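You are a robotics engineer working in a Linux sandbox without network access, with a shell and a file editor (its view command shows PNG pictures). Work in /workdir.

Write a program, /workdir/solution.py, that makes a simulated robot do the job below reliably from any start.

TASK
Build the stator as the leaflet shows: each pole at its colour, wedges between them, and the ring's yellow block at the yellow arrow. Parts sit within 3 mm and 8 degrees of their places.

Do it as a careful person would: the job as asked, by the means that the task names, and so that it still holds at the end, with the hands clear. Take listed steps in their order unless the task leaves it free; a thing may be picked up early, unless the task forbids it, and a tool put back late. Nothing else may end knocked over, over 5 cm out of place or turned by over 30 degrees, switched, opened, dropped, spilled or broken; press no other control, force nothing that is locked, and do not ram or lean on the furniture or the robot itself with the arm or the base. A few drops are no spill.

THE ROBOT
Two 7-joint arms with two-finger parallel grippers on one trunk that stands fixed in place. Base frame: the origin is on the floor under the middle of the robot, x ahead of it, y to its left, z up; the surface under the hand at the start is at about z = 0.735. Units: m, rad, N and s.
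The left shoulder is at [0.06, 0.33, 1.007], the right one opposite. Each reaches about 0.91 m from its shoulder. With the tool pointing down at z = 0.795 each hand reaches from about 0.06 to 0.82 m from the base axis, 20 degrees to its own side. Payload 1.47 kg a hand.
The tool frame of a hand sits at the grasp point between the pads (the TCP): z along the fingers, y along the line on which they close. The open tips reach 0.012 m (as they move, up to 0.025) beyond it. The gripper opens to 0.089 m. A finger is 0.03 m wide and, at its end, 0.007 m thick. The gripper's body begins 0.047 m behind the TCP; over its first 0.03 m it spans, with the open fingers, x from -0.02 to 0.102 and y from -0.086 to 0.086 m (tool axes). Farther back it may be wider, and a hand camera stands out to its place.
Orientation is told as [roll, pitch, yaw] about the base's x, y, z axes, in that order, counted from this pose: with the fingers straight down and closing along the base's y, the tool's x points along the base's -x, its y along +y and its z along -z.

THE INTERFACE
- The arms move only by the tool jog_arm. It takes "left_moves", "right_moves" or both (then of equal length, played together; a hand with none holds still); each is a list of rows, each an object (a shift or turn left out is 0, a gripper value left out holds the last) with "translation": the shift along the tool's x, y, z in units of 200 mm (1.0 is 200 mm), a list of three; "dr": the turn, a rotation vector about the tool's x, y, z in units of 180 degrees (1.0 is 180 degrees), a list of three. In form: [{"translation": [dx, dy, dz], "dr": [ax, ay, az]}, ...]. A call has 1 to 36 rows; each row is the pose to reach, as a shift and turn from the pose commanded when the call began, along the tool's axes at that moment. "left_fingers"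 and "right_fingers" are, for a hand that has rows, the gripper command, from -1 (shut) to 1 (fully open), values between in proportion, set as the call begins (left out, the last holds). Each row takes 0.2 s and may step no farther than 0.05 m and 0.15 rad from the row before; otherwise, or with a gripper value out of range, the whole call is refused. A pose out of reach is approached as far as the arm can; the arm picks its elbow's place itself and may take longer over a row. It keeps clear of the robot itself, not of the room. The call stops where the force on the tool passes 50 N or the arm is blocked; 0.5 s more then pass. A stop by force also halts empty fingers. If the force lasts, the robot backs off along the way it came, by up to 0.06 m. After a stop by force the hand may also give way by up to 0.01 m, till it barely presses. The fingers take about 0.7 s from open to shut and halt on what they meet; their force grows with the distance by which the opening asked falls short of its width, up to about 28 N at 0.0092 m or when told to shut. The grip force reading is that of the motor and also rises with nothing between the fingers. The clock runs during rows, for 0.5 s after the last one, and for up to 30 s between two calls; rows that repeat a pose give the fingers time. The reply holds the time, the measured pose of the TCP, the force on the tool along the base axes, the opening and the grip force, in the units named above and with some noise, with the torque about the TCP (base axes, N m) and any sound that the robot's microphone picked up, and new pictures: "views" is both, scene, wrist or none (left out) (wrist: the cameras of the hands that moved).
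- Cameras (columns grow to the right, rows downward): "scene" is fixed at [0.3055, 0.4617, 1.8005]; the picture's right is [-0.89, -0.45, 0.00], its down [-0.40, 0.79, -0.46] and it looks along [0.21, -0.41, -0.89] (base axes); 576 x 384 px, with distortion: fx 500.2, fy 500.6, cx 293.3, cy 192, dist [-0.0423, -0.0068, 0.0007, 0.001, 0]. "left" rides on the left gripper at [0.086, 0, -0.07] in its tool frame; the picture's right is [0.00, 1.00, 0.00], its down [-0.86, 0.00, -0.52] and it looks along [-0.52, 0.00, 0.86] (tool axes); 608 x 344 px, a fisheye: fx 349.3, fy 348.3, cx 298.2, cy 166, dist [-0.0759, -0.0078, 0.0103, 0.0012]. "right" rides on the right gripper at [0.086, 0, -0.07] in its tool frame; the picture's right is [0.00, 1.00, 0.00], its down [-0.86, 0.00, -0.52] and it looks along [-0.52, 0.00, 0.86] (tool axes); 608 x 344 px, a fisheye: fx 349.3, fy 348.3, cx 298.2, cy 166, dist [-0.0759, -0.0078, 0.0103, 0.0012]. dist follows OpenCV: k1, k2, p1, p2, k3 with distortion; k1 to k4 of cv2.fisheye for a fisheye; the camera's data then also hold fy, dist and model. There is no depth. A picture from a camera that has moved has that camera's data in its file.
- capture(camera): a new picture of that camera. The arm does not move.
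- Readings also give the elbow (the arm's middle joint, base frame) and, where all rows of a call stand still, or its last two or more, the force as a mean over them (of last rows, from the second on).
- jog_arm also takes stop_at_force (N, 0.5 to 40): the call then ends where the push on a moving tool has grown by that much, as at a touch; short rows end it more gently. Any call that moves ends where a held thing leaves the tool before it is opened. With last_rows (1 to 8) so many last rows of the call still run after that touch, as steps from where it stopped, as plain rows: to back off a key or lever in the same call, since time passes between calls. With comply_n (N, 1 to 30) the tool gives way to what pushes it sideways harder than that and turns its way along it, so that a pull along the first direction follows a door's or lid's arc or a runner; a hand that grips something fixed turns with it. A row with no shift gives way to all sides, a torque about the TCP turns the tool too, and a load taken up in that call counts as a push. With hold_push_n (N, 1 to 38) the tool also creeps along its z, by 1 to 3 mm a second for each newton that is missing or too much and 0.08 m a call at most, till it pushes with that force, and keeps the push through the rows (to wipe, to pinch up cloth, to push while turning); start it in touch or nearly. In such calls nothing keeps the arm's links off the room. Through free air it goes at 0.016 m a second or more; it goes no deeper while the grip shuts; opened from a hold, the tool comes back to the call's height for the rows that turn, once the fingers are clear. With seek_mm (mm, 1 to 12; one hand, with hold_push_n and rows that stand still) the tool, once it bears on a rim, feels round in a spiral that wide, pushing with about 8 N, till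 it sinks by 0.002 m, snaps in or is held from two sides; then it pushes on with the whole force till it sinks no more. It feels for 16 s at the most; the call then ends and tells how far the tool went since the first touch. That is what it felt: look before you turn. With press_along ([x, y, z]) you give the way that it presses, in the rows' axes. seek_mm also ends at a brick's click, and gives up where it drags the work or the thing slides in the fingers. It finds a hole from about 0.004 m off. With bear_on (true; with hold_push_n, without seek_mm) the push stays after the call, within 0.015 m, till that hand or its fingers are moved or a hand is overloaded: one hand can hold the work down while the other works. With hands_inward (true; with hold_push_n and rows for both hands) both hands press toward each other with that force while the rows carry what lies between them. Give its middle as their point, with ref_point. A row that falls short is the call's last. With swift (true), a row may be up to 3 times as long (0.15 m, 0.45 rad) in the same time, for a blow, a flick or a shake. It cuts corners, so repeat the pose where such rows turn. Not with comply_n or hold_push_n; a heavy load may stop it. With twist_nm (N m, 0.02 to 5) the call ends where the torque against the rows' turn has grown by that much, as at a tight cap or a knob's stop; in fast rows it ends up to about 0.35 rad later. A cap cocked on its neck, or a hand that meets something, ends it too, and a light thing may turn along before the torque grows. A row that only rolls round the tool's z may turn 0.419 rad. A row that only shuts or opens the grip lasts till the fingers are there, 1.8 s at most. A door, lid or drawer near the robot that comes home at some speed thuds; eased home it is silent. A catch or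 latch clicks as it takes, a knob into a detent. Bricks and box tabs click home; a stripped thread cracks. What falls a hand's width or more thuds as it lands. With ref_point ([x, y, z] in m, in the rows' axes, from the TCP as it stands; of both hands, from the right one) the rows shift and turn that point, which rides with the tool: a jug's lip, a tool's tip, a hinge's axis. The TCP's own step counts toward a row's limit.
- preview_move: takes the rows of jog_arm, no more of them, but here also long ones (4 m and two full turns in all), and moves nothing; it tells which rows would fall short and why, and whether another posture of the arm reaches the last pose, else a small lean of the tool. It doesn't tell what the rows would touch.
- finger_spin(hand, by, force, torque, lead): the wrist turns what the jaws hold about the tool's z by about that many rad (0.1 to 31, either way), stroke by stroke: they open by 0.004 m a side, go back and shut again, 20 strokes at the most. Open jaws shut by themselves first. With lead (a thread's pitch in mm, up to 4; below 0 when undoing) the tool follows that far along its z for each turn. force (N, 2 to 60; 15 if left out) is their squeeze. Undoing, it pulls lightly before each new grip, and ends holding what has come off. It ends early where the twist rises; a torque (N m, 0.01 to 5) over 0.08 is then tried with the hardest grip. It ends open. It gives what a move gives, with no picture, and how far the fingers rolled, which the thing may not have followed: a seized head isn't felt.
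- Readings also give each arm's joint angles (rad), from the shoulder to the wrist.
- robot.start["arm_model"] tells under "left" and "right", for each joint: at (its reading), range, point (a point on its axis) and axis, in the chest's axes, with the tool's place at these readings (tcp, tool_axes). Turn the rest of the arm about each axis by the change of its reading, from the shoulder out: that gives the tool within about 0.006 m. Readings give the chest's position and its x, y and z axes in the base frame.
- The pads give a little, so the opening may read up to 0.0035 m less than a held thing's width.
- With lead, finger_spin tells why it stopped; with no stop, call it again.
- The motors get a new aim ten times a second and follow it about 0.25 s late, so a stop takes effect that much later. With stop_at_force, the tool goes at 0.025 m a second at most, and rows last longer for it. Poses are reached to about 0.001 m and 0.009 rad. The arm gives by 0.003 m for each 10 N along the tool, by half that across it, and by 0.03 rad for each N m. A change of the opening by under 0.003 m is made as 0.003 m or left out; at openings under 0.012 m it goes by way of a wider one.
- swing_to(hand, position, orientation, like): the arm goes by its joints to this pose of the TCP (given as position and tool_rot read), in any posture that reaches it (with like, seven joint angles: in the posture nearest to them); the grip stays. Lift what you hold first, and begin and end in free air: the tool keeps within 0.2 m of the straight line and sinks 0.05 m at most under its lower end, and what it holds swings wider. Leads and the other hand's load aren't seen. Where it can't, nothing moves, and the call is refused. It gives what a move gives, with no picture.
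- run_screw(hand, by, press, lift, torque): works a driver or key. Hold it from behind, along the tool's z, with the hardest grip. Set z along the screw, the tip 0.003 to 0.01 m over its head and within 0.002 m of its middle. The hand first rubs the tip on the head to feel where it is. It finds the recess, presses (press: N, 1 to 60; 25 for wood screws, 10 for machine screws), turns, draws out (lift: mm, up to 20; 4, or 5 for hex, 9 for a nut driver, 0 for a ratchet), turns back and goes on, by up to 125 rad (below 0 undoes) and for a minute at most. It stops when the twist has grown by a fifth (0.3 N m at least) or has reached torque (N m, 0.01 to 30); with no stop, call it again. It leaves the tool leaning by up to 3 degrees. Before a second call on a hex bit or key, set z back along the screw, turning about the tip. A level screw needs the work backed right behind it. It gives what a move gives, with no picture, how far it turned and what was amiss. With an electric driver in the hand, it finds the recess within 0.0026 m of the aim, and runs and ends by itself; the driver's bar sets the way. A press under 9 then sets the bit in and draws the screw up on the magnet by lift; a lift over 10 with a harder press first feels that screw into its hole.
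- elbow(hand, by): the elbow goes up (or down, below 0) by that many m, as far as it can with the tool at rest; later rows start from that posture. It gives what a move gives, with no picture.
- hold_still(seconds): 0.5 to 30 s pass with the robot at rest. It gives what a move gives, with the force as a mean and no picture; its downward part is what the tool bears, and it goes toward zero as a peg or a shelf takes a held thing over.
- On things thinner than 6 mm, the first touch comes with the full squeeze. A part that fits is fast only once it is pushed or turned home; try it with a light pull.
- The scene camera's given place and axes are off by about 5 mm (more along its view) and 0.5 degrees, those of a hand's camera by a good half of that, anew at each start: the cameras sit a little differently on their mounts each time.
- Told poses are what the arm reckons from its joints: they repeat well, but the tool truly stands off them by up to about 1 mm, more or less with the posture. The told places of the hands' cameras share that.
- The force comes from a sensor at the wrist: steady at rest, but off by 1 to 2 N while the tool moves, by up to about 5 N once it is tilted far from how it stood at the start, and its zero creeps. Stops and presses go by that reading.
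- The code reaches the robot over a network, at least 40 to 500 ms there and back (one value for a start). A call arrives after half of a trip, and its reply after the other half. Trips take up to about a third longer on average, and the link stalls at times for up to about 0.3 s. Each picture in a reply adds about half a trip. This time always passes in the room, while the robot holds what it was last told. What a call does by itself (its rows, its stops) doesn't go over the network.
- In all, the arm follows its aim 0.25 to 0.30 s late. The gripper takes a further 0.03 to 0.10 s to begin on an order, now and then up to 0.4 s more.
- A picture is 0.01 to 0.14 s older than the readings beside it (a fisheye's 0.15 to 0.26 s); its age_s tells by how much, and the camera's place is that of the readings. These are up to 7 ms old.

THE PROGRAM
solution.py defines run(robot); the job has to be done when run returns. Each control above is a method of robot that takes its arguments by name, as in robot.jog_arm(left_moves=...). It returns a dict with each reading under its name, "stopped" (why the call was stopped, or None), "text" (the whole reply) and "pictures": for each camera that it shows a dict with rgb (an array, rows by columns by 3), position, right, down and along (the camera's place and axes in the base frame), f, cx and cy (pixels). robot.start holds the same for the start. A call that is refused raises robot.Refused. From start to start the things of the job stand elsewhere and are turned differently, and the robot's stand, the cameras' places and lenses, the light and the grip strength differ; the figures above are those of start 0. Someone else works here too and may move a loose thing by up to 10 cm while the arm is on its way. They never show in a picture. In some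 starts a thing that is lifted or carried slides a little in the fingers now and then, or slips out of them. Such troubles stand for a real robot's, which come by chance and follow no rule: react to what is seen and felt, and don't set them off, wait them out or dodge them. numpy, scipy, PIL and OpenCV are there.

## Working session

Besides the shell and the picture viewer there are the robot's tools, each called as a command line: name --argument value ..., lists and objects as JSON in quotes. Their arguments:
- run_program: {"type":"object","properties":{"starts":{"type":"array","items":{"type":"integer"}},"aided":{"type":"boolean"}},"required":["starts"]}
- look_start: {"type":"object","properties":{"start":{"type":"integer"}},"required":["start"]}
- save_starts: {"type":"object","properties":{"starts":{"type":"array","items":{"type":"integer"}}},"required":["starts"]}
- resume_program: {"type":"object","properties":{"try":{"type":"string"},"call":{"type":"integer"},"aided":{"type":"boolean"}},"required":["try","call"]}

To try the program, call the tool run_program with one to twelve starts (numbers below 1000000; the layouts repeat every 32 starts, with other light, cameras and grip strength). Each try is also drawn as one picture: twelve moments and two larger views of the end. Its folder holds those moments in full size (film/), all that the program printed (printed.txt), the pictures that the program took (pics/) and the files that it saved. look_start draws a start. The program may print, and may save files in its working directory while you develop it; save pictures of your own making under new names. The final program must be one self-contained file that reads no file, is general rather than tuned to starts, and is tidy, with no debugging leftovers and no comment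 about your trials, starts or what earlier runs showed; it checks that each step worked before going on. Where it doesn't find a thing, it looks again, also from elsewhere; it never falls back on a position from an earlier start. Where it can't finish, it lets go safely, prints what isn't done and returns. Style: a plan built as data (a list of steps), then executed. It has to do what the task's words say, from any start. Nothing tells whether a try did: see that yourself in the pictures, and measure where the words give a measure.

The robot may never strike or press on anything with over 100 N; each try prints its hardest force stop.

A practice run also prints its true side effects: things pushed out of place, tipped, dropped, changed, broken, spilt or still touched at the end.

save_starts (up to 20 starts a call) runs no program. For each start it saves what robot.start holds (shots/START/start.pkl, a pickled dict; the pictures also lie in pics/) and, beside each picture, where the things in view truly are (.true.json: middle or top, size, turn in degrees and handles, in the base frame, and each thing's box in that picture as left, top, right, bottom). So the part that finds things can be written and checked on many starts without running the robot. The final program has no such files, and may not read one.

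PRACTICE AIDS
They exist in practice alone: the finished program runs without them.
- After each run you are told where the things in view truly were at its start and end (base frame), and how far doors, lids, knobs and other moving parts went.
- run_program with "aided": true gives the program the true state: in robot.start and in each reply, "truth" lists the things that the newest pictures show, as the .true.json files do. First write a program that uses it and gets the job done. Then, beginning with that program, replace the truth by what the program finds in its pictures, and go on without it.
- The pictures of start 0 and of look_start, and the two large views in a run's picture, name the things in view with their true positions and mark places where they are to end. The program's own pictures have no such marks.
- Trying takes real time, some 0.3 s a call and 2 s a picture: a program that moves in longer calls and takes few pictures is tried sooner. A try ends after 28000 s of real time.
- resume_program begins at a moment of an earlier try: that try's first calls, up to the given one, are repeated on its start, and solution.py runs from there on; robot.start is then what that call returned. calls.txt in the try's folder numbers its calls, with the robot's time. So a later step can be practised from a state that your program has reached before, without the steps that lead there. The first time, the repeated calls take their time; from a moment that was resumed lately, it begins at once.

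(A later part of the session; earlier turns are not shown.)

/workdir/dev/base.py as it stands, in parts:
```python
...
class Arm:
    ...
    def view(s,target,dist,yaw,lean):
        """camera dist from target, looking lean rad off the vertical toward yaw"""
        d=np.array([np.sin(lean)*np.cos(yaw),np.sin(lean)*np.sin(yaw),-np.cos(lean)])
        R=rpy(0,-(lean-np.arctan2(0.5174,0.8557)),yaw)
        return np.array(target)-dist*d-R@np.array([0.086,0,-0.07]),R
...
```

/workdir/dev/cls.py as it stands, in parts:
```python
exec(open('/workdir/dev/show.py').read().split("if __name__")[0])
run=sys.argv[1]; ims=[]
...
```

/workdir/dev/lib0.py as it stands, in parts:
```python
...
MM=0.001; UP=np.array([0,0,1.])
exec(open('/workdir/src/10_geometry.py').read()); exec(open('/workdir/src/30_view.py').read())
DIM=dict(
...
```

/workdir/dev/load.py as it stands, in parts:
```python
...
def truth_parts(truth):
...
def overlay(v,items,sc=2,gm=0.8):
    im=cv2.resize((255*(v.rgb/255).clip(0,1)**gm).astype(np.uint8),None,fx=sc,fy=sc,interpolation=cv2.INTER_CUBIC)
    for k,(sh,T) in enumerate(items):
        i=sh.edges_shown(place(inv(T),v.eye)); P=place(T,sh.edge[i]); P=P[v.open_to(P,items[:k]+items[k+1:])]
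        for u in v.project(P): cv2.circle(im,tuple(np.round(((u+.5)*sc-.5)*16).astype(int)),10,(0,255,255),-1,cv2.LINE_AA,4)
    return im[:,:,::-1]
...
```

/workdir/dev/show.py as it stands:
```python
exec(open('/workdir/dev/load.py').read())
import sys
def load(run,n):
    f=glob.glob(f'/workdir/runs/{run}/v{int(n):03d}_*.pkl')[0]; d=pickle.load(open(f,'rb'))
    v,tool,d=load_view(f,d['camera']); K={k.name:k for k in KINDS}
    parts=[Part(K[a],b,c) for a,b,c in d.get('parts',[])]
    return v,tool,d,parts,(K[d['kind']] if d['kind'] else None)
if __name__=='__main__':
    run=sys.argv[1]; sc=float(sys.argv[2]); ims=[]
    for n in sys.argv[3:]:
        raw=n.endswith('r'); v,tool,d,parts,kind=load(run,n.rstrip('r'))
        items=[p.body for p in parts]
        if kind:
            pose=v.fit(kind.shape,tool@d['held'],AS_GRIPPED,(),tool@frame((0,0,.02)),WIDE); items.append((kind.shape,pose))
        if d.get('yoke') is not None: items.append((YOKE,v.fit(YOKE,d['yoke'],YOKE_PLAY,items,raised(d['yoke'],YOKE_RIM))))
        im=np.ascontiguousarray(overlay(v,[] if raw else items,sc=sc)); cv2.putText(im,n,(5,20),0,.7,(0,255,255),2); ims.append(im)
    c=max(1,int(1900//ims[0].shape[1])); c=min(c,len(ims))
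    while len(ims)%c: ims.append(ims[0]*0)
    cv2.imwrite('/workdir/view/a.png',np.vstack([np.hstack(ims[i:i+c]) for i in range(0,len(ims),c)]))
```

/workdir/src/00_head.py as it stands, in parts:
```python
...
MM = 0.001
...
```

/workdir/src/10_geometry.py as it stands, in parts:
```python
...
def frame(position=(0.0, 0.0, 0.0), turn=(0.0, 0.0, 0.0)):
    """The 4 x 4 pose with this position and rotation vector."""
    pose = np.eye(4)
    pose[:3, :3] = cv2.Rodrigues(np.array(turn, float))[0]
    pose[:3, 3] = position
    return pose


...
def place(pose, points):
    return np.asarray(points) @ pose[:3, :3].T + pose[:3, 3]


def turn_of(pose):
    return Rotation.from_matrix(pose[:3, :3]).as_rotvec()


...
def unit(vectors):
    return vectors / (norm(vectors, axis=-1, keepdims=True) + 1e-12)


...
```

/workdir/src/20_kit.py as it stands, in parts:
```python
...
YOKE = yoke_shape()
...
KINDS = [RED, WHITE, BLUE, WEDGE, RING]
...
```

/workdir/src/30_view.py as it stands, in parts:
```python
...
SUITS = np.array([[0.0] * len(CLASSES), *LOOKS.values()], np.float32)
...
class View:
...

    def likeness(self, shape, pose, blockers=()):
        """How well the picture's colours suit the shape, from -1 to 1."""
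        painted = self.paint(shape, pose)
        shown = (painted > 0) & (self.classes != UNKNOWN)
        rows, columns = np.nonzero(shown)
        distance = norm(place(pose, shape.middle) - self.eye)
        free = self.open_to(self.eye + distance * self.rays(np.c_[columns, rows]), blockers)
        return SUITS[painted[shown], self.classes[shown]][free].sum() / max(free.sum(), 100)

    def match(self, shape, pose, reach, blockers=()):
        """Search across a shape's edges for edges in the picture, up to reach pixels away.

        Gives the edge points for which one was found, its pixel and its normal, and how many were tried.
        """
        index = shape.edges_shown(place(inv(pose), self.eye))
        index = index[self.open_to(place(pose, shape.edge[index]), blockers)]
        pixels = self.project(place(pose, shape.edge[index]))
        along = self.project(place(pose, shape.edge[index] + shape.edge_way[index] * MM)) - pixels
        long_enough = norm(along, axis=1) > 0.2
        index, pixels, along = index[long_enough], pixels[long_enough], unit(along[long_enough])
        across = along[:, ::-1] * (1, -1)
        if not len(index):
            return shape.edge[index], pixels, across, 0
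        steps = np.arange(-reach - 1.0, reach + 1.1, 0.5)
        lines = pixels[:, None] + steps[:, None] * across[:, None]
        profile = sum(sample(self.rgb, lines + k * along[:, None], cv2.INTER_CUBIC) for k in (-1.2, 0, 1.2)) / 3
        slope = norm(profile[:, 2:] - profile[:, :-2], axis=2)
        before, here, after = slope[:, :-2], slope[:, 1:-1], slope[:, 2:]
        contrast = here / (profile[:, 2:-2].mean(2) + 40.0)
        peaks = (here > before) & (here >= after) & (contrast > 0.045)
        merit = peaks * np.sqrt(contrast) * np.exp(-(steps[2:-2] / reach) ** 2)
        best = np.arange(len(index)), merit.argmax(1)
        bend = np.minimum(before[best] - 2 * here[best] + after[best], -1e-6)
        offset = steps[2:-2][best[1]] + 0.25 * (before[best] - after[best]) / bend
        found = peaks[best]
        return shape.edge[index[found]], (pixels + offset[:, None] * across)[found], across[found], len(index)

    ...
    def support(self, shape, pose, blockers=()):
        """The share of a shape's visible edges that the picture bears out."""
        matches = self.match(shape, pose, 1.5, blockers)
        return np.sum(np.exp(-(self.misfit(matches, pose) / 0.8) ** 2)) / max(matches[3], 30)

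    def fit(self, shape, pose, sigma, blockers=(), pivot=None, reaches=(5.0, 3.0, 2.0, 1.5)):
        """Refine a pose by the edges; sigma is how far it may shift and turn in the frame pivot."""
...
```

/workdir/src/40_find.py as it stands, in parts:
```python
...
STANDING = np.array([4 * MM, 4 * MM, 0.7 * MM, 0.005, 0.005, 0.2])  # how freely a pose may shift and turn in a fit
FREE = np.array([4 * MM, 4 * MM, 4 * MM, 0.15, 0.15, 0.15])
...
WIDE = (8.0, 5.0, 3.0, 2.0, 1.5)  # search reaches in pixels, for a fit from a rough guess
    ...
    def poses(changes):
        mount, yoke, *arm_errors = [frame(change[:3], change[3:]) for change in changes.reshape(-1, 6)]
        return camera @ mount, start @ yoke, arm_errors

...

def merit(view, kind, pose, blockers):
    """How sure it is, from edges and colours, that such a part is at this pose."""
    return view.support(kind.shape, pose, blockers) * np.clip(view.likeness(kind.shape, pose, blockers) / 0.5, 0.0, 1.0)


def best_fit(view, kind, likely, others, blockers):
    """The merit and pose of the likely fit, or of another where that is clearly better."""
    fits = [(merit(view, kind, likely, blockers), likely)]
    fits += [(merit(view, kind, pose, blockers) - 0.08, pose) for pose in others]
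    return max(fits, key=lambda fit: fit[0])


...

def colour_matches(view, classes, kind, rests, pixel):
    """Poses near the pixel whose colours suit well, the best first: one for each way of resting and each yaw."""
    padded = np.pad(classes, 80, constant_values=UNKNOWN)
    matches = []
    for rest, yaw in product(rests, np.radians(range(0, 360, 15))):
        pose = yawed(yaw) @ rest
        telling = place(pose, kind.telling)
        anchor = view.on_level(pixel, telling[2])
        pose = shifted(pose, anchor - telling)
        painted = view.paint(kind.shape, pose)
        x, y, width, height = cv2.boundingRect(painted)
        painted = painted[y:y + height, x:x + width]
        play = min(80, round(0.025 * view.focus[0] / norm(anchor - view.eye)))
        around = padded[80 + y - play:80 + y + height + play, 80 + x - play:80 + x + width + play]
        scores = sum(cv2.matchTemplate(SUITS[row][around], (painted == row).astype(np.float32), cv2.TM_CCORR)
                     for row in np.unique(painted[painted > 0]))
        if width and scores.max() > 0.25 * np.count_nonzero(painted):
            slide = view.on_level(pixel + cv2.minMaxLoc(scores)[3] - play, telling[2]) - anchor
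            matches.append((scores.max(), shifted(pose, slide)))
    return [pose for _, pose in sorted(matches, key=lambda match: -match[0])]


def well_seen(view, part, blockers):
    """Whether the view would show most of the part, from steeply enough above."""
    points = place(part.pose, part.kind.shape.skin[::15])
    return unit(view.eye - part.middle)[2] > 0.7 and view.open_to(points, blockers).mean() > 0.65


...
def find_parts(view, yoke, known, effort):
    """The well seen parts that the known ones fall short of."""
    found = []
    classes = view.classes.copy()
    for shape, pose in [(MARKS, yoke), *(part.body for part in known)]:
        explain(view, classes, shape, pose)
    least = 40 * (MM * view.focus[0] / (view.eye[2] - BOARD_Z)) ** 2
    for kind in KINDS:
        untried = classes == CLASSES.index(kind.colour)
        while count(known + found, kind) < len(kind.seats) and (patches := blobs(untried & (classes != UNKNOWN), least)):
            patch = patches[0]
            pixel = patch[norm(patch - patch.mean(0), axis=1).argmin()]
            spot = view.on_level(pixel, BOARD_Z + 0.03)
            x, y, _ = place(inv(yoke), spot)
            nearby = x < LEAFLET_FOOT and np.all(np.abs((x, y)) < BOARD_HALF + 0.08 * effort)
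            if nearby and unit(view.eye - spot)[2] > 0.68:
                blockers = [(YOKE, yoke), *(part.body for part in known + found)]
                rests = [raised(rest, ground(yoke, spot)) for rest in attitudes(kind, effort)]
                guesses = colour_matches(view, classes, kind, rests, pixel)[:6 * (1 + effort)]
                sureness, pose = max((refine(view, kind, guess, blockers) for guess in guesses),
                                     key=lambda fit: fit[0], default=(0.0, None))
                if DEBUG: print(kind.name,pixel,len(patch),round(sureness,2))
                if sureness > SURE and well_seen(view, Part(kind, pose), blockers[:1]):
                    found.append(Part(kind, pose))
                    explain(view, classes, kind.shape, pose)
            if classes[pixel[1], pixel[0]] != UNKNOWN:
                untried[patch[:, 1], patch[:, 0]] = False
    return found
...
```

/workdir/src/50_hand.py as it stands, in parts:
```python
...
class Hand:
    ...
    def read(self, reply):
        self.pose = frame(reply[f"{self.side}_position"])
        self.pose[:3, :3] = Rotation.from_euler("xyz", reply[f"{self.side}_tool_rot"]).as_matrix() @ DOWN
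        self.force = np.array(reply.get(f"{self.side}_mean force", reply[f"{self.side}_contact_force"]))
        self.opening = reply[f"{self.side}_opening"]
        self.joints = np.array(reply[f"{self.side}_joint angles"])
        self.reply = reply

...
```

View /workdir/runs/011_start1/film.png

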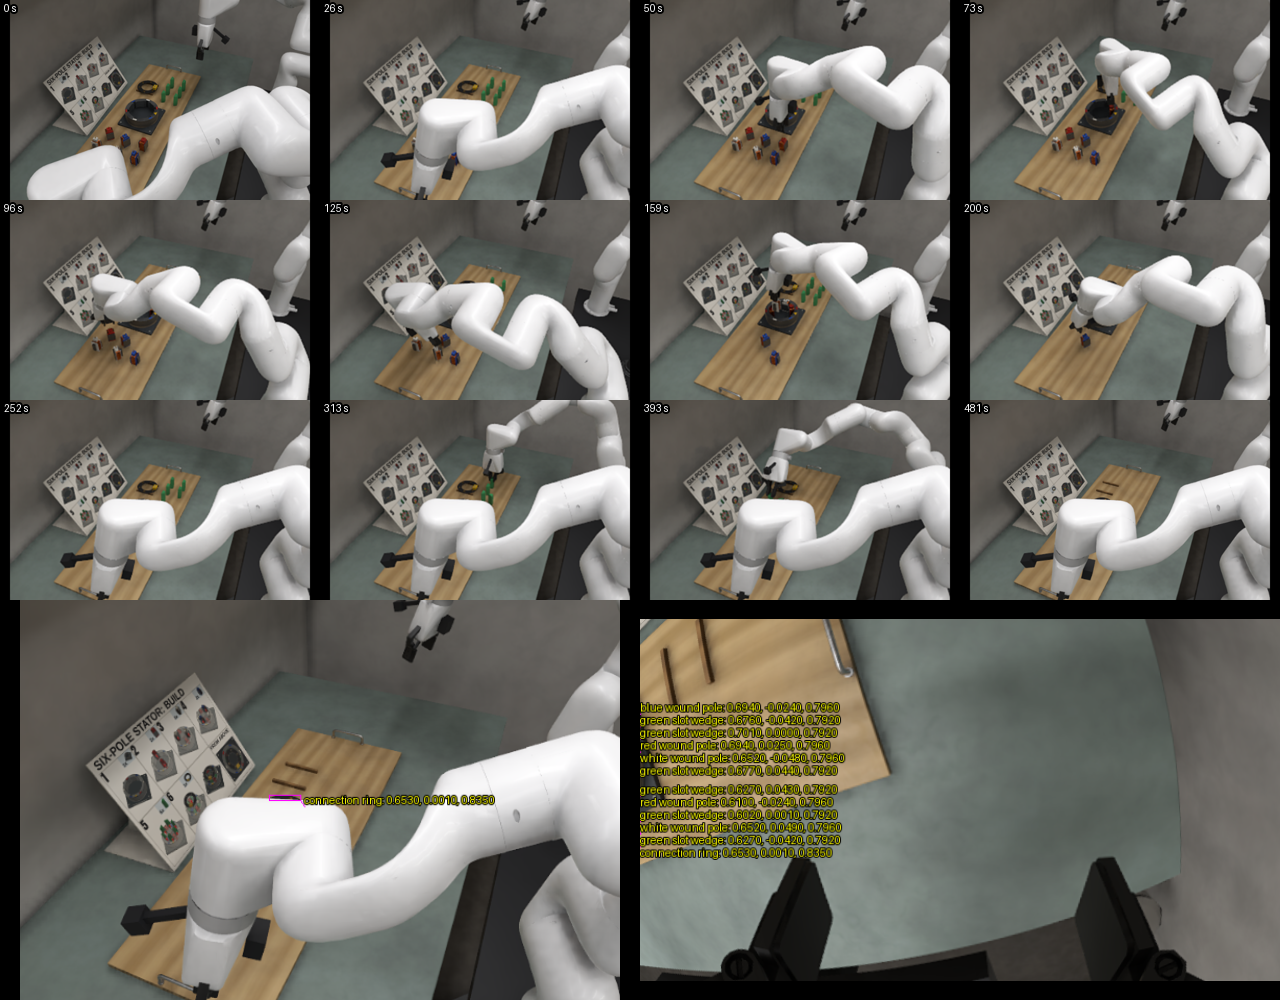

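```bash
cd /workdir && grep -n -B1 -A2 'in hand' runs/011_start1/log.txt | grep -E '\[v|held' | tail -24 | cut -c1-100; grep -v '^  \[v' runs/011_start2/log.txt | cut -c1-150 | grep -A9 -E '== wedge|== ring' | head -70
```

```text
106-  [v036] t=293.1
108-  held moved [ 0.5 -0.1 -1.2] [-2.6 -1.9  0.4] yoke [-0.3 -0.   0.3] [ 1.3  2.4 -0.4] w 16.0
116-  [v039] t=319.7
118-  held moved [-0.  -0.1 -0. ] [-0.5  1.5  1.7] yoke [-0.6  0.1  0.1] [-2.   1.1  2.2] w 15.5
126-  [v042] t=342.5
128-  held moved [ 0.1 -0.1 -0. ] [ 0.5  1.  -0.3] yoke [-0.   0.1  0.5] [ 0.3 -0.1 -0.4] w 16.0
136-  [v045] t=366.5
138-  held moved [0.2 0.  0.1] [-1.   0.5 -1.4] yoke [-0.2 -0.  -0.1] [ 0.  -0.1  0.6] w 16.0
146-  [v048] t=390.1
148-  held moved [-2.3  0.   3.1] [  -1.  -177.3    0.8] yoke [ 0.2  0.2 -0.1] [ 0.9 -1.7  0.3] w 15
150-  [v049] t=395.5
152-  held moved [-0.   0.1 -0. ] [-0.  -0.1 -0.2] yoke [-0.   0.2 -0.1] [ 0.3 -1.8 -0.6] w 15.5
154-  [v050] t=399.4
156-  held moved [-0.   0.1 -0. ] [0.1 0.  0. ] yoke [0.3 0.1 0.1] [ 0.5 -2.  -0.4] w 15.5
158-  [v051] t=403.3
160-  held moved [-0.1  0.1 -0. ] [-0.1  0.1  0.4] yoke [-0.1  0.  -0. ] [-1.4 -1.5 -1.5] w 16.0
162-  [v052] t=407.8
164-  held moved [ 0. -0. -0.] [-0.1  0.1  1. ] yoke [-0.   0.3 -0.3] [-1.7 -1.8 -0.3] w 16.0
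166-  [v053] t=411.7
168-  held moved [ 0. -0. -0.] [-0.3 -0.2  0.7] yoke [-0.1  0.3 -0.1] [-0.9 -1.1 -1.6] w 16.0
177-  [v056] t=445.7
179-  held moved [ 0.6 -0.1 -0.7] [  4.1 204.    5.1] yoke [-0.2  0.4 -0.4] [ 1.8 -1.1  0.8] w 15.5
187-  [v059] t=469.9
189-  held moved [-0.1  0.  -0. ] [ 0.5 -0.3 -0.1] yoke [-0.1  0.1  0.6] [1.7 1.4 1.6] w 18.1
== wedge right 5 0.1 lean 0.0 [ 551.7 -262.3  779.5] tilt 0.03 220.9
  sight 0.44 [-0.2 -0.2  0.1] [  0.5   0.4 -15.4]
  gripped 25.1 15.6 [ 0.5 -0.  -0.3]
!! seat wedge 1: the fingers missed the wedge [ 551.4 -262.3  823. ] 238.4
  stock 1 lost ['wedge'] new [('wedge', [552, -262, 780], 0)] missing [] 0.43
  planning took 4.81
== wedge right 3 0.1 lean 0.0 [ 487.4 -200.1  779.5] tilt 0.09 246.0
  sight 0.79 [-0.2  0.2  0.1] [-1.1  0.2 26.4]
  gripped 15.5 15.6 [ 0.4  0.1 -0.1]
  in hand 0.65
  held moved [-0.  -0.1 -0. ] [-0.8  0.4 -1.6] yoke [-0.4 -0.1  0.3] [2.4 2.2 0.1] w 15.5
  down [ 0.7  0.3 15.8] [ 1.1 -3.7 -2.1] F [-0.6 -0.1 -0.4] False spare 148.73 [ 0.1  0.5  0.4  1.8 -0.2  0.9 -0.9]
  check [ 0.  -0.3  1.1] [ 9.7  1.1 -2.2] 0.59
  planning took 3.25
== wedge right 5 0.1 lean 0.0 [ 552.  -262.1  779.5] tilt 0.01 278.6
  sight 0.69 [-0.4 -0.5 -0.1] [  0.8  -0.  -20.6]
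  gripped 16.1 15.6 [ 0.8  0.1 -0.3]
  in hand 0.78
  held moved [0.3 0.1 0. ] [0.1 0.7 0. ] yoke [-0.2 -0.2 -0.1] [ 0.8 -1.   1.4] w 15.5
  down [ 0.2  0.3 16.1] [ 0.7 -3.1  3.2] F [ 0.4  0.6 -0.8] False spare 103.13 [ 0.4  0.6  0.   1.5 -0.   1.  -0.1]
  check [ 0.1  0.  -0.2] [ -1.9  -0.9 -15.6] 0.63
== wedge right 4 0.1 lean 0.0 [ 487.6 -323.9  779.4] tilt 0.04 306.0
  sight 0.72 [-0.6  0.2  0.1] [  1.1  -0.5 -11.4]
  gripped 15.5 15.6 [ 0.6 -0.1 -0.5]
  in hand 0.77
  held moved [-0.  -0.1 -0.5] [ 4.8  4.8 -0.8] yoke [-0.3  0.  -0. ] [-1.7 -0.9  0.8] w 15.5
  down [ 0.   0.5 16. ] [ 3.1  2.2 -3.3] F [-0.2  0.7 -0.9] False spare 147.05 [ 0.4  0.5  0.   1.8 -0.   0.9  1. ]
  check [0.  0.2 0.7] [-4.7 -3.7 -6.3] 0.69
== wedge right 1 0.2 lean 0.0 [ 552.6 -323.9  779.5] tilt 0.1 335.0
  sight 0.76 [-0.2 -0.1  0. ] [-1.1  0.4  0.9]
  gripped 16.1 15.6 [ 0.8  0.  -0.5]
  in hand 0.69
  held moved [-0.1 -0.  -0.4] [-2.6 13.1  0.5] yoke [-0.3 -0.2  0.1] [-0.7 -2.  -0.6] w 16.1
  down [ 0.2 -0.3 15.6] [-2.  -1.3 -3.3] F [ 0.7 -0.4 -1.3] False spare 65.67 [ 0.4  0.8  0.2  1.3 -0.1  1.1  1.1]
  check [ 0.1 -0.   0.4] [-0.8  4.   3.4] 0.5
== wedge right 2 0.2 lean 0.0 [ 487.4 -262.   779.5] tilt 0.09 361.1
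  sight 0.77 [-0.1 -0.1  0.1] [-1.5 -0.8  7.8]
  gripped 16.1 15.6 [ 0.5 -0.1 -0.6]
  in hand 0.68
  held moved [-0.1 -0.2 -0.4] [-5.9 13.8  1.7] yoke [-0.2 -0.   0.4] [ 2.3 -0.8 -1. ] w 16.1
  down [ 0.1 -0.2 15.2] [-3.  -1.5 -5.2] F [-0.  -1.3 -0.9] False spare 104.66 [ 0.3  0.6  0.3  1.6 -0.2  1.   0.1]
  check [-0.1 -0.   0.1] [ -1.6   1.6 -16.2] 0.52
== wedge right 0 0.2 lean 0.0 [ 552.4 -199.8  779.6] tilt 0.07 386.5
  sight 0.77 [-0.4  0.   0.1] [1.  0.1 1. ]
  gripped 15.5 15.6 [ 0.3 -0.1 -0.3]
  in hand 0.68
  held moved [-0.   0.1 -0. ] [-0.3  0.8  1.1] yoke [-0.1 -0.5 -0.1] [-0.3 -0.3 -0.3] w 15.5
  down [ 0.7 -0.1 15.8] [ 1.1 -2.3 -1.3] F [ 0.7  0.4 -0.8] False spare 63.6 [ 0.4  0.8  0.1  1.3 -0.1  1.1 -1.1]
  check [-0.   0.3  0.9] [-7.   4.2 -7.2] 0.61
== ring right 0 0.1 lean 0.0 [ 672.4 -264.6  766.2] tilt 0.11 410.1
  sight 0.78 [-0.4 -0.9 -0.1] [0.5 0.4 2.9]
  gripped 18.0 17.6 [ 0.8 -0.  -0.5]
  in hand 0.7
  held moved [ 0.2  0.  -0.1] [-0.9 -0.4 -2.4] yoke [-0.3 -0.1  0.3] [1.  1.9 0.2] w 18.0
  down [0.7 0.6 0.7] [-2.  -6.1  1.6] F [ 0.5 -0.3  2.8] False spare 144.22 [ 0.3  0.5  0.3  1.8 -0.2  0.9 -1. ]
  check [1.3 0.7 0.6] [-0.9 -1.4  7. ] 0.68
```

```bash
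cd /workdir && cat > dev/z.py <<'E'
# z.py run n[,x0,y0,x1,y1] ... : zoomed raw + stored overlay
exec(open('/workdir/dev/show.py').read().split("if __name__")[0])
run=sys.argv[1]; ims=[]
for a in sys.argv[2:]:
    n,*b=a.split(','); x0,y0,x1,y1=map(int,b) if b else (200,60,400,300)
    v,tool,d,parts,kind=load(run,n); items=[p.body for p in parts]
    if kind: items.append((kind.shape,tool@d['held']))
    sc=max(1,int(600/(y1-y0)))
    im=[np.ascontiguousarray(overlay(v,it,sc=sc)[y0*sc:y1*sc,x0*sc:x1*sc]) for it in ([],items)]
    cv2.putText(im[0],n,(5,20),0,.7,(0,255,255),2); ims.append(np.vstack(im))
h=max(i.shape[0] for i in ims)
cv2.imwrite('/workdir/view/a.png',np.hstack([np.pad(i,((0,h-i.shape[0]),(0,4),(0,0))) for i in ims]))
E
python3 dev/z.py 011_start1 45,220,100,380,300 48,220,100,380,300 49,220,100,380,300 56,220,100,380,300; grep -B3 -A2 'sight 0.44' runs/011_start2/log.txt
```

```text
  planning took 4.95
== wedge right 5 0.1 lean 0.0 [ 551.7 -262.3  779.5] tilt 0.03 220.9
  [v028] t=232.9
  sight 0.44 [-0.2 -0.2  0.1] [  0.5   0.4 -15.4]
  gripped 25.1 15.6 [ 0.5 -0.  -0.3]
!! seat wedge 1: the fingers missed the wedge [ 551.4 -262.3  823. ] 238.4
```

View /workdir/view/a.png

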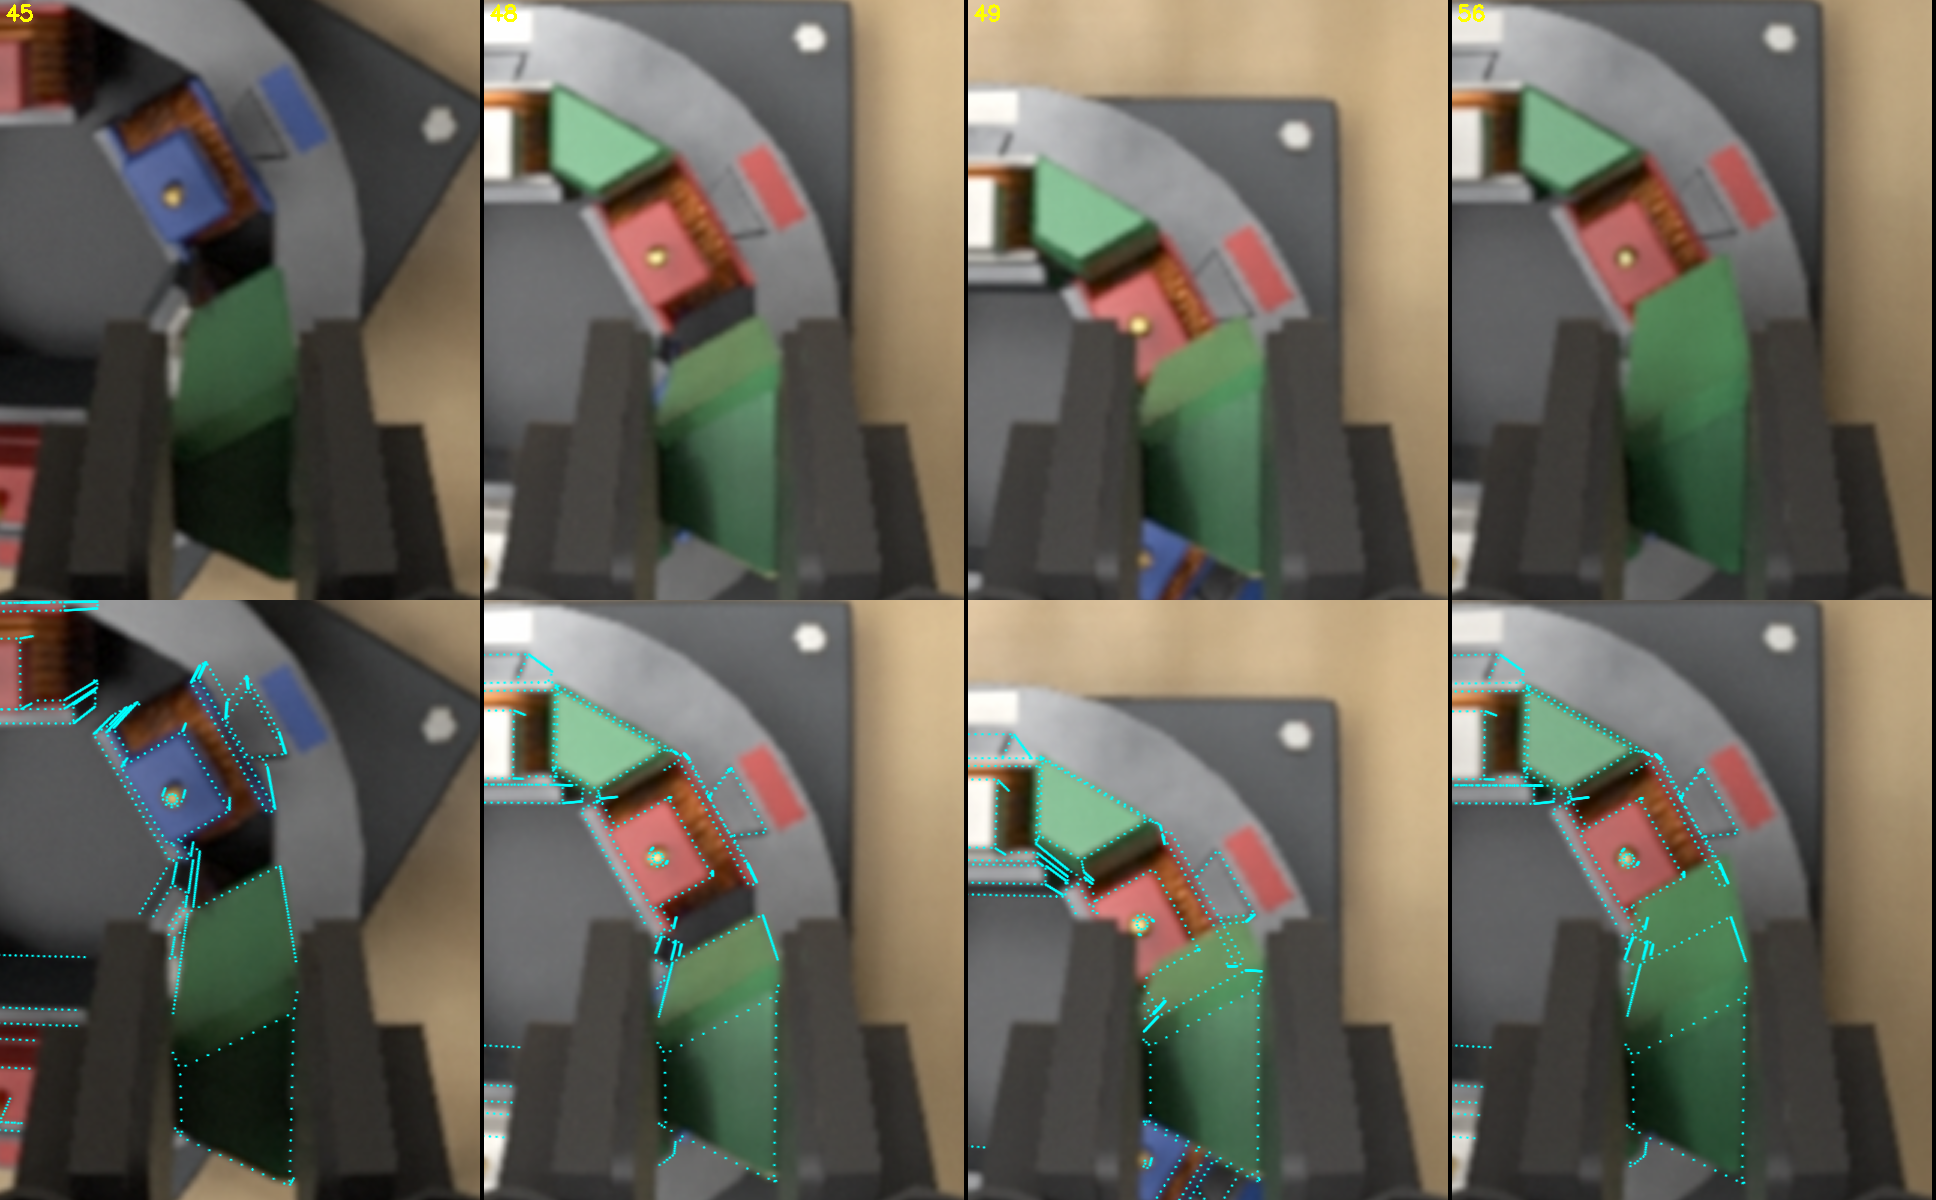

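```bash
cd /workdir && grep -B8 -A6 '!!' runs/011_start3/log.txt | cut -c1-170; ls runs/011_start2 | head -8; ls runs/011_start2/pics | head -5; python3 dev/show.py 011_start2 1.5 28 7; head -12 runs/011_start2/log.txt | cut -c1-100; tail -5 runs/011_start2/calls.txt | cut -c1-200
```

```text
  [v021] t=175.8
  check [0.4 0.2 1.3] [2.8 1.3 3.4] 0.72
== blue pole left 0 0.1 lean 0.0 [500.4 178.  784.4] tilt 0.08 175.8
  [v022] t=183.8
  sight 0.69 [ 0.9 -0.5  0.1] [ 0.9 -0.1 -6.2]
  gripped 17.8 18.0 [-0.2 -0.1  0.3]
  stopped: stopped in row 7 (left hand): the held thing left the tool; the commanded pose is now the measured one 192.9
   heard thud 192.9
!! seat blue pole 1: the blue pole slipped out of the fingers [553.1   9.3 923. ] 192.9
  [v023] t=198.5
  stock 1 lost [] new [('blue pole', [534, 118, 765], 90)] missing [] 1.71
== blue pole left 1 0.4 lean 20.0 [622.1 129.3 784.4] tilt 0.02 198.5
  [v024] t=205.2
  sight 0.75 [-0.2 -0.1 -0.1] [-0.1  0.5  0.6]
  gripped 17.8 18.0 [-0.3  1.1  1.8]
calls.txt
film
film.png
log.txt
pics
printed.txt
solution.py
v001_left.pkl
000_left.json
000_left.png
000_right.json
000_right.png
000_scene.json
  [v001] t=8.2
  [v002] t=12.0
  [v003] t=16.3
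  [v004] t=19.7
  [v005] t=23.6
  stock 0 lost [] new 6 missing ['wedge', 'ring'] 1.68
  [v006] t=31.6
  [v007] t=35.2
  [v008] t=39.4
  [v009] t=43.1
  stock 0 lost [] new [('wedge', [487, -262, 779], 0), ('wedge', [487, -323, 779], 0), ('wedge', [48
== red pole left 1 0.1 lean 0.0 [518.1 115.5 784.5] tilt 0.07 28.0
214 432.9 s jog_arm
215 433.9 s jog_arm
216 436.5 s jog_arm
217 437.6 s jog_arm
218 439.6 s swing_to
```

View /workdir/view/a.png

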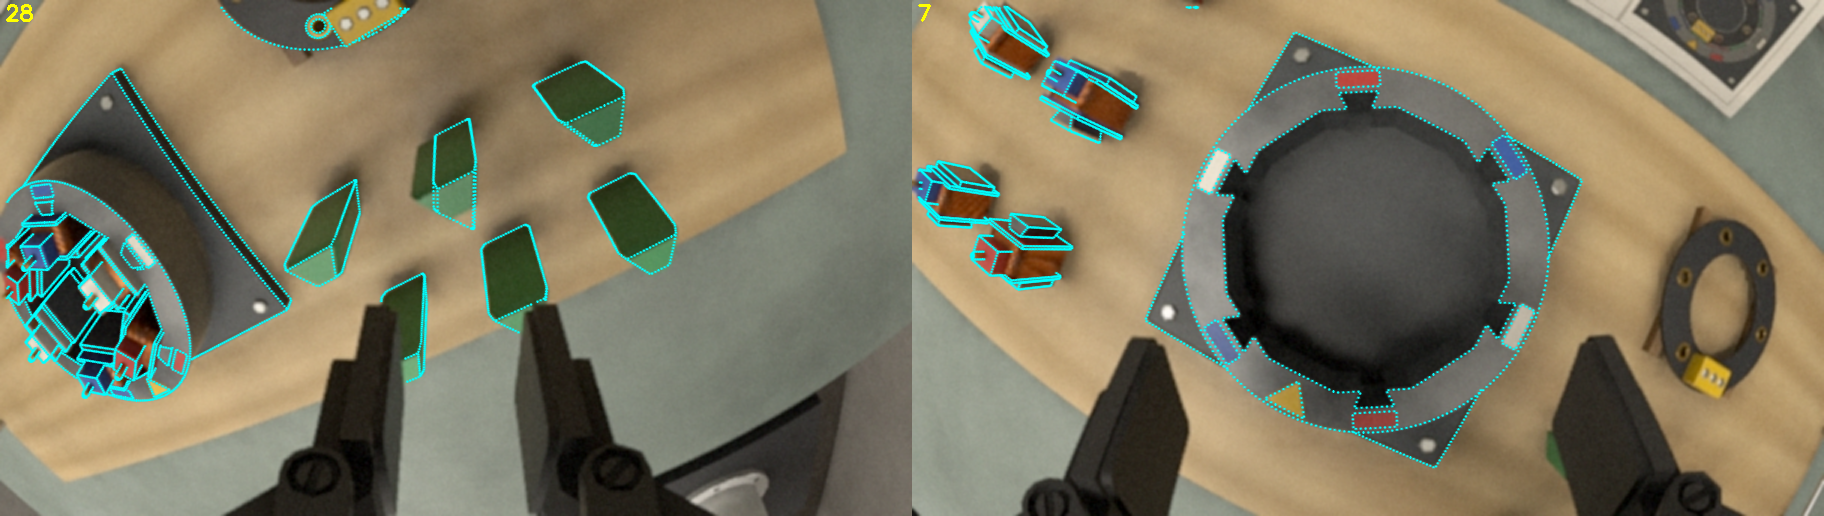

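```bash
cd /workdir && grep -A32 '== blue pole left 1 0.4' runs/011_start3/log.txt | tail -25 | cut -c1-170; grep -h 'held moved' runs/011_start[23]/log.txt | cut -c1-60 | awk '{print}' | head -40
```

```text
  [v026] t=226.4
  check [-0.1 -0.1  0.2] [5.6 2.  6.1] 0.62
== blue pole left None 8.7 lean 60.0 [534.2 117.7 765.3] tilt 90.03 226.4
  [v027] t=233.2
  sight 0.63 [0.1 0.4 0.7] [0.2 0.6 0. ]
  gripped 40.9 40.3 [0.1 1.9 0.3]
  [v028] t=253.0
  in hand 0.56
  held moved [ 0.9 -0.1  0.3] [-0.5  0.3  6.4] yoke [-0.  0.  0.] [-0. -0.  0.] w 40.9
  set down [ 0.4 -0.1  0.4] [-0.2 -2.4  1.1]
== blue pole left 0 0.1 lean 0.0 [537.3 248.8 786.1] tilt 0.09 261.2
  [v029] t=269.2
  sight 0.73 [-0.   0.  -0.1] [ 0.2 -0.1 -7.6]
  gripped 17.8 18.0 [-0.2  0.1  0.2]
  [v030] t=280.2
  in hand 0.7
  held moved [-0.4 -0.1  1.2] [-0.2 13.2  1.6] yoke [-1.5  0.6 -0.9] [-0.7  1.1  0. ] w 17.8
  down [-0.8 -0.2 -0.2] [ 0.2  2.5 -1.9] F [ 1.3 -0.1  2.2] False spare 97.2 [ 0.5  0.6  0.1  1.5 -0.1  1.   0.1]
  [v031] t=291.6
  check [-0.3 -0.2  0.6] [-0.2  4.2  3.1] 0.63
  planning took 4.63
== wedge right 4 0.1 lean 0.0 [ 552.  -260.6  779.7] tilt 0.25 80.2
  [v032] t=305.4
  sight 0.74 [ 0.4 -0.7 -0. ] [  0.6  -0.6 -27.8]
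  gripped 16.1 15.6 [-0.2  0.4 -0.2]
  held moved [ 1.8 -0.1 -1.5] [ 5.  -8.3 -2. ] yoke [-0.3  0
  held moved [ 0.  -0.1  0. ] [-0.2  0.5  0.3] yoke [-0.3  0
  held moved [ 0.1 -0.1  0. ] [0.3 0.4 0. ] yoke [-0.5  0.5 
  held moved [ 0.1 -0.   0. ] [-1.8  0.2  2.8] yoke [-0.7  0
  held moved [-0.3 -0.1 -0.1] [ 1.5 -0.6 -0.4] yoke [-0.8  0
  held moved [0.7 0.  0.1] [-1.   1.9 -1. ] yoke [-0.2 -0.1 
  held moved [-0.  -0.1 -0. ] [-0.8  0.4 -1.6] yoke [-0.4 -0
  held moved [0.3 0.1 0. ] [0.1 0.7 0. ] yoke [-0.2 -0.2 -0.
  held moved [-0.  -0.1 -0.5] [ 4.8  4.8 -0.8] yoke [-0.3  0
  held moved [-0.1 -0.  -0.4] [-2.6 13.1  0.5] yoke [-0.3 -0
  held moved [-0.1 -0.2 -0.4] [-5.9 13.8  1.7] yoke [-0.2 -0
  held moved [-0.   0.1 -0. ] [-0.3  0.8  1.1] yoke [-0.1 -0
  held moved [ 0.2  0.  -0.1] [-0.9 -0.4 -2.4] yoke [-0.3 -0
  held moved [-0.4  0.1 -0.1] [-1.   1.2 -0.4] yoke [0.1 0.2
  held moved [-0.7  0.  -0.1] [-0.9  1.5  0.7] yoke [-1.  -0
  held moved [ 1.  -0.  -0.7] [ -1.9 -24.6   0.3] yoke [-1.2
  held moved [ 0.  0. -0.] [ 1.   1.5 -1.4] yoke [-0.9 -0.  
  held moved [0.1 0.1 0.1] [-1.4 -0.2 -0.4] yoke [-0.9  0.2 
  held moved [ 0.9 -0.1  0.3] [-0.5  0.3  6.4] yoke [-0.  0.
  held moved [-0.4 -0.1  1.2] [-0.2 13.2  1.6] yoke [-1.5  0
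  held moved [-0.1 -0.1 -0.6] [-0.1  5.7  3.3] yoke [-0.1 -0
  held moved [-0.2  0.1 -0.1] [0.3 0.9 0.9] yoke [-0.   0.1 
  held moved [ 0.6 -0.1 -0.4] [-10.2  -1.2   1.1] yoke [-0.4
  held moved [-0.1  0.  -0.1] [-10.6   9.2   3. ] yoke [-0.2
  held moved [-0.1 -0.1 -0.1] [1.4 0.9 1.3] yoke [ 0.2  0.  
  held moved [0.3 0.1 0.1] [-0.8  0.8  0.1] yoke [ 0.3  0.2 
  held moved [-0.4 -0.  -0.1] [-5.1  0.5 -0.4] yoke [-0.2  0
```

```bash
cd /workdir && ls shots/2 shots/2/pics; python3 -c "
import json;d=json.load(open('shots/2/pics/000_scene.true.json'));print(type(d)); print(d[0] if isinstance(d,list) else list(d.items())[:1])" 2>&1 | cut -c1-600; cat dev/t5.py
```

```text
shots/2:
pics
start.pkl

shots/2/pics:
000_left.json
000_left.png
000_left.true.json
000_right.json
000_right.png
000_right.true.json
000_scene.json
000_scene.png
000_scene.true.json
<class 'dict'>
[('time_s', 0.0)]
exec(open('/workdir/dev/load.py').read())
import json,sys
for s in map(int,sys.argv[1:] or range(32)):
    class R: start=pickle.load(open(f'shots/{s}/start.pkl','rb'))
    things={}
    for f in glob.glob(f'shots/{s}/pics/*.true.json'):
        for t in json.load(open(f))['things']: things[t['name'],tuple(t['centre'])]=t
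    yoke,parts=truth_parts(things.values())
    if len(parts)<13: print(s,'only',len(parts))
    if yoke is None: yoke=frame([p for p in parts if p.kind is RING][0].pose[:3,3]-(0.07,-0.215,0.01))
    hands=[Hand(R,x) for x in('left','right')]; out=[]; t=time.time()
    for kind in [RED,RED,WHITE,WHITE,BLUE,BLUE]+[WEDGE]*6+[RING]:
        for k in range(3):
            m=next_move(hands,yoke,parts,kind)
            if m is None: out.append('NONE'); break
            hands.sort(key=lambda h:h is not m.hand)
            sp=min(m.hand.reach(raised(p@m.grip.tool,CLEAR_Z-p[2,3]))[0] for p in (m.part.pose,m.target))
            out.append(f"{m.hand.side[0]}{np.degrees(np.arccos(-m.grip.tool[2,2])):.0f}"+(f"({sp/MM:.0f})" if sp<.025 else '')+('*' if m.seat is None else ''))
            m.part.seat=m.seat; m.part.pose=m.target if m.seat is None else yoke@kind.seats[m.seat]
            if m.seat is not None: break
    print(s,yoke[:2,3].round(2),' '.join(out),round(time.time()-t))
```

```bash
cd /workdir && cp -r src /tmp/src_v1 && python3 - <<'E'
p='src/30_view.py'; s=open(p).read()
s=s.replace('''    def likeness(self, shape, pose, blockers=()):
        """How well the picture's colours suit the shape, from -1 to 1."""''','''    def suits(self, shape, pose, blockers=()):
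        """How well each pixel in which the shape would show suits it, from -1 to 1."""''')
s=s.replace('''return SUITS[painted[shown], self.classes[shown]][free].sum() / max(free.sum(), 100)''','''return SUITS[painted[shown], self.classes[shown]][free]''')
s=s.replace('''        long_enough = norm(along, axis=1) > 0.2
        index, pixels, along = index[long_enough], pixels[long_enough], unit(along[long_enough])
''','''        kept = index * 0.618 % 1.0 < norm(along, axis=1) - 0.2  # foreshortened edges get fewer samples
        index, pixels, along = index[kept], pixels[kept], unit(along[kept])
''')
open(p,'w').write(s)
p='src/40_find.py'; s=open(p).read()
a=s.index('def merit('); b=s.index('def colour_matches')
s=s[:a]+'''def best_fit(view, kind, poses, blockers, handicaps=0.0):
    """The merit, from edges and colours, and the pose of the fit that explains the picture best."""
    suits = [view.suits(kind.shape, pose, blockers) for pose in poses]
    covered = np.array([max(0.0, suit.sum()) for suit in suits])
    merits = np.array([view.support(kind.shape, pose, blockers) for pose in poses])
    merits *= np.minimum(1.0, 2 * covered / [max(len(suit), 100) for suit in suits])
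    best = np.argmax(merits * (covered / (covered.max() + 1.0)) ** POW - handicaps)
    return merits[best], poses[best]
POW=1


def refine(view, kind, guesses, blockers):
    """The merit and pose of a loose part, fitted from rough guesses."""
    fits = []
    for guess in guesses:
        pivot = frame(place(guess, kind.shape.middle))
        fits.append(view.fit(kind.shape, guess, STANDING, blockers, pivot, WIDE[1:]))
        fits.append(view.fit(kind.shape, fits[-1], FREE, blockers, pivot, WIDE))
    return best_fit(view, kind, fits, blockers, np.resize([0.0, 0.08], len(fits))) if fits else (0.0, None)


'''+s[b:]
s=s.replace('''                sureness, pose = max((refine(view, kind, guess, blockers) for guess in guesses),
                                     key=lambda fit: fit[0], default=(0.0, None))
''','''                sureness, pose = refine(view, kind, guesses, blockers)
''')
open(p,'w').write(s)
E
cat >> dev/load.py <<'E'
def merit(v,kind,pose,bl=()): return best_fit(v,kind,[pose],bl)[0]
def start_truth(s):
    import json
    things={}
    for f in glob.glob(f'/workdir/shots/{s%32}/pics/*.true.json'):
        for t in json.load(open(f))['things']: things[t['name'],tuple(t['centre'])]=t
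    return truth_parts(things.values())
E
cat > dev/t8.py <<'E'
# find loose standing parts from scratch in every saved view of runs
exec(open('/workdir/dev/show.py').read().split("if __name__")[0])
POW=float(sys.argv[1]); M={k.name:[] for k in KINDS}; bad=0; miss=0; t=time.time()
for run in sys.argv[2:]:
    _,T=start_truth(int(run.split('start')[1]))
    for f in sorted(glob.glob(f'/workdir/runs/{run}/v*.pkl')):
        n=f.split('/v')[-1][:3]; v,tool,d,parts,kind=load(run,n)
        if kind or len(parts)<13 or int(n)%2: continue
        there=[q for q in T if any(p.kind is q.kind and p.seat is None and norm(p.middle-q.middle)<.004 for p in parts)]
        known=[p for p in parts if not any(p.kind is q.kind and norm(p.middle-q.middle)<.004 for q in there)]
        P=find_parts(v,d['yoke'],known,0)
        for p in P:
            q=min([q for q in there if q.kind is p.kind],key=lambda q:norm(q.middle-p.middle))
            e=(norm(q.middle-p.middle)/MM,np.degrees(norm(turn_of(inv(q.pose)@p.pose))))
            m=merit(v,p.kind,p.pose,[o.body for o in P+known if o is not p])
            if e[0]>5 or e[1]>10: print(run,n,p.kind.name,np.round(e),round(m,2)); bad+=1
            else: M[p.kind.name].append(m)
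        miss+=sum(1 for q in there if well_seen(v,q,[(YOKE,d['yoke'])]+[o.body for o in there if o is not q]) and not any(norm(q.middle-p.middle)<.01 for p in P))
print('bad',bad,'miss',miss,round(time.time()-t))
for k,m in M.items(): print(k,len(m),np.percentile(m,[0,5,25,50]).round(2) if m else '')
E
export OMP_NUM_THREADS=1 OPENBLAS_NUM_THREADS=1; (python3 dev/t8.py 0 011_start1 011_start2 011_start3 > /tmp/a0 2>&1 & python3 dev/t8.py 2 011_start1 011_start2 011_start3 > /tmp/a2 2>&1; wait); cat /tmp/a0 /tmp/a2
```

```text
bad 0 miss 2 27
red pole 3 [0.7  0.7  0.72 0.73]
white pole 7 [0.63 0.64 0.67 0.74]
blue pole 14 [0.64 0.64 0.67 0.7 ]
wedge 42 [0.62 0.65 0.71 0.78]
ring 14 [0.7  0.71 0.74 0.78]
bad 0 miss 2 27
red pole 3 [0.7  0.7  0.72 0.73]
white pole 7 [0.63 0.64 0.67 0.74]
blue pole 14 [0.64 0.64 0.67 0.7 ]
wedge 42 [0.62 0.65 0.7  0.78]
ring 14 [0.7  0.71 0.74 0.78]
```

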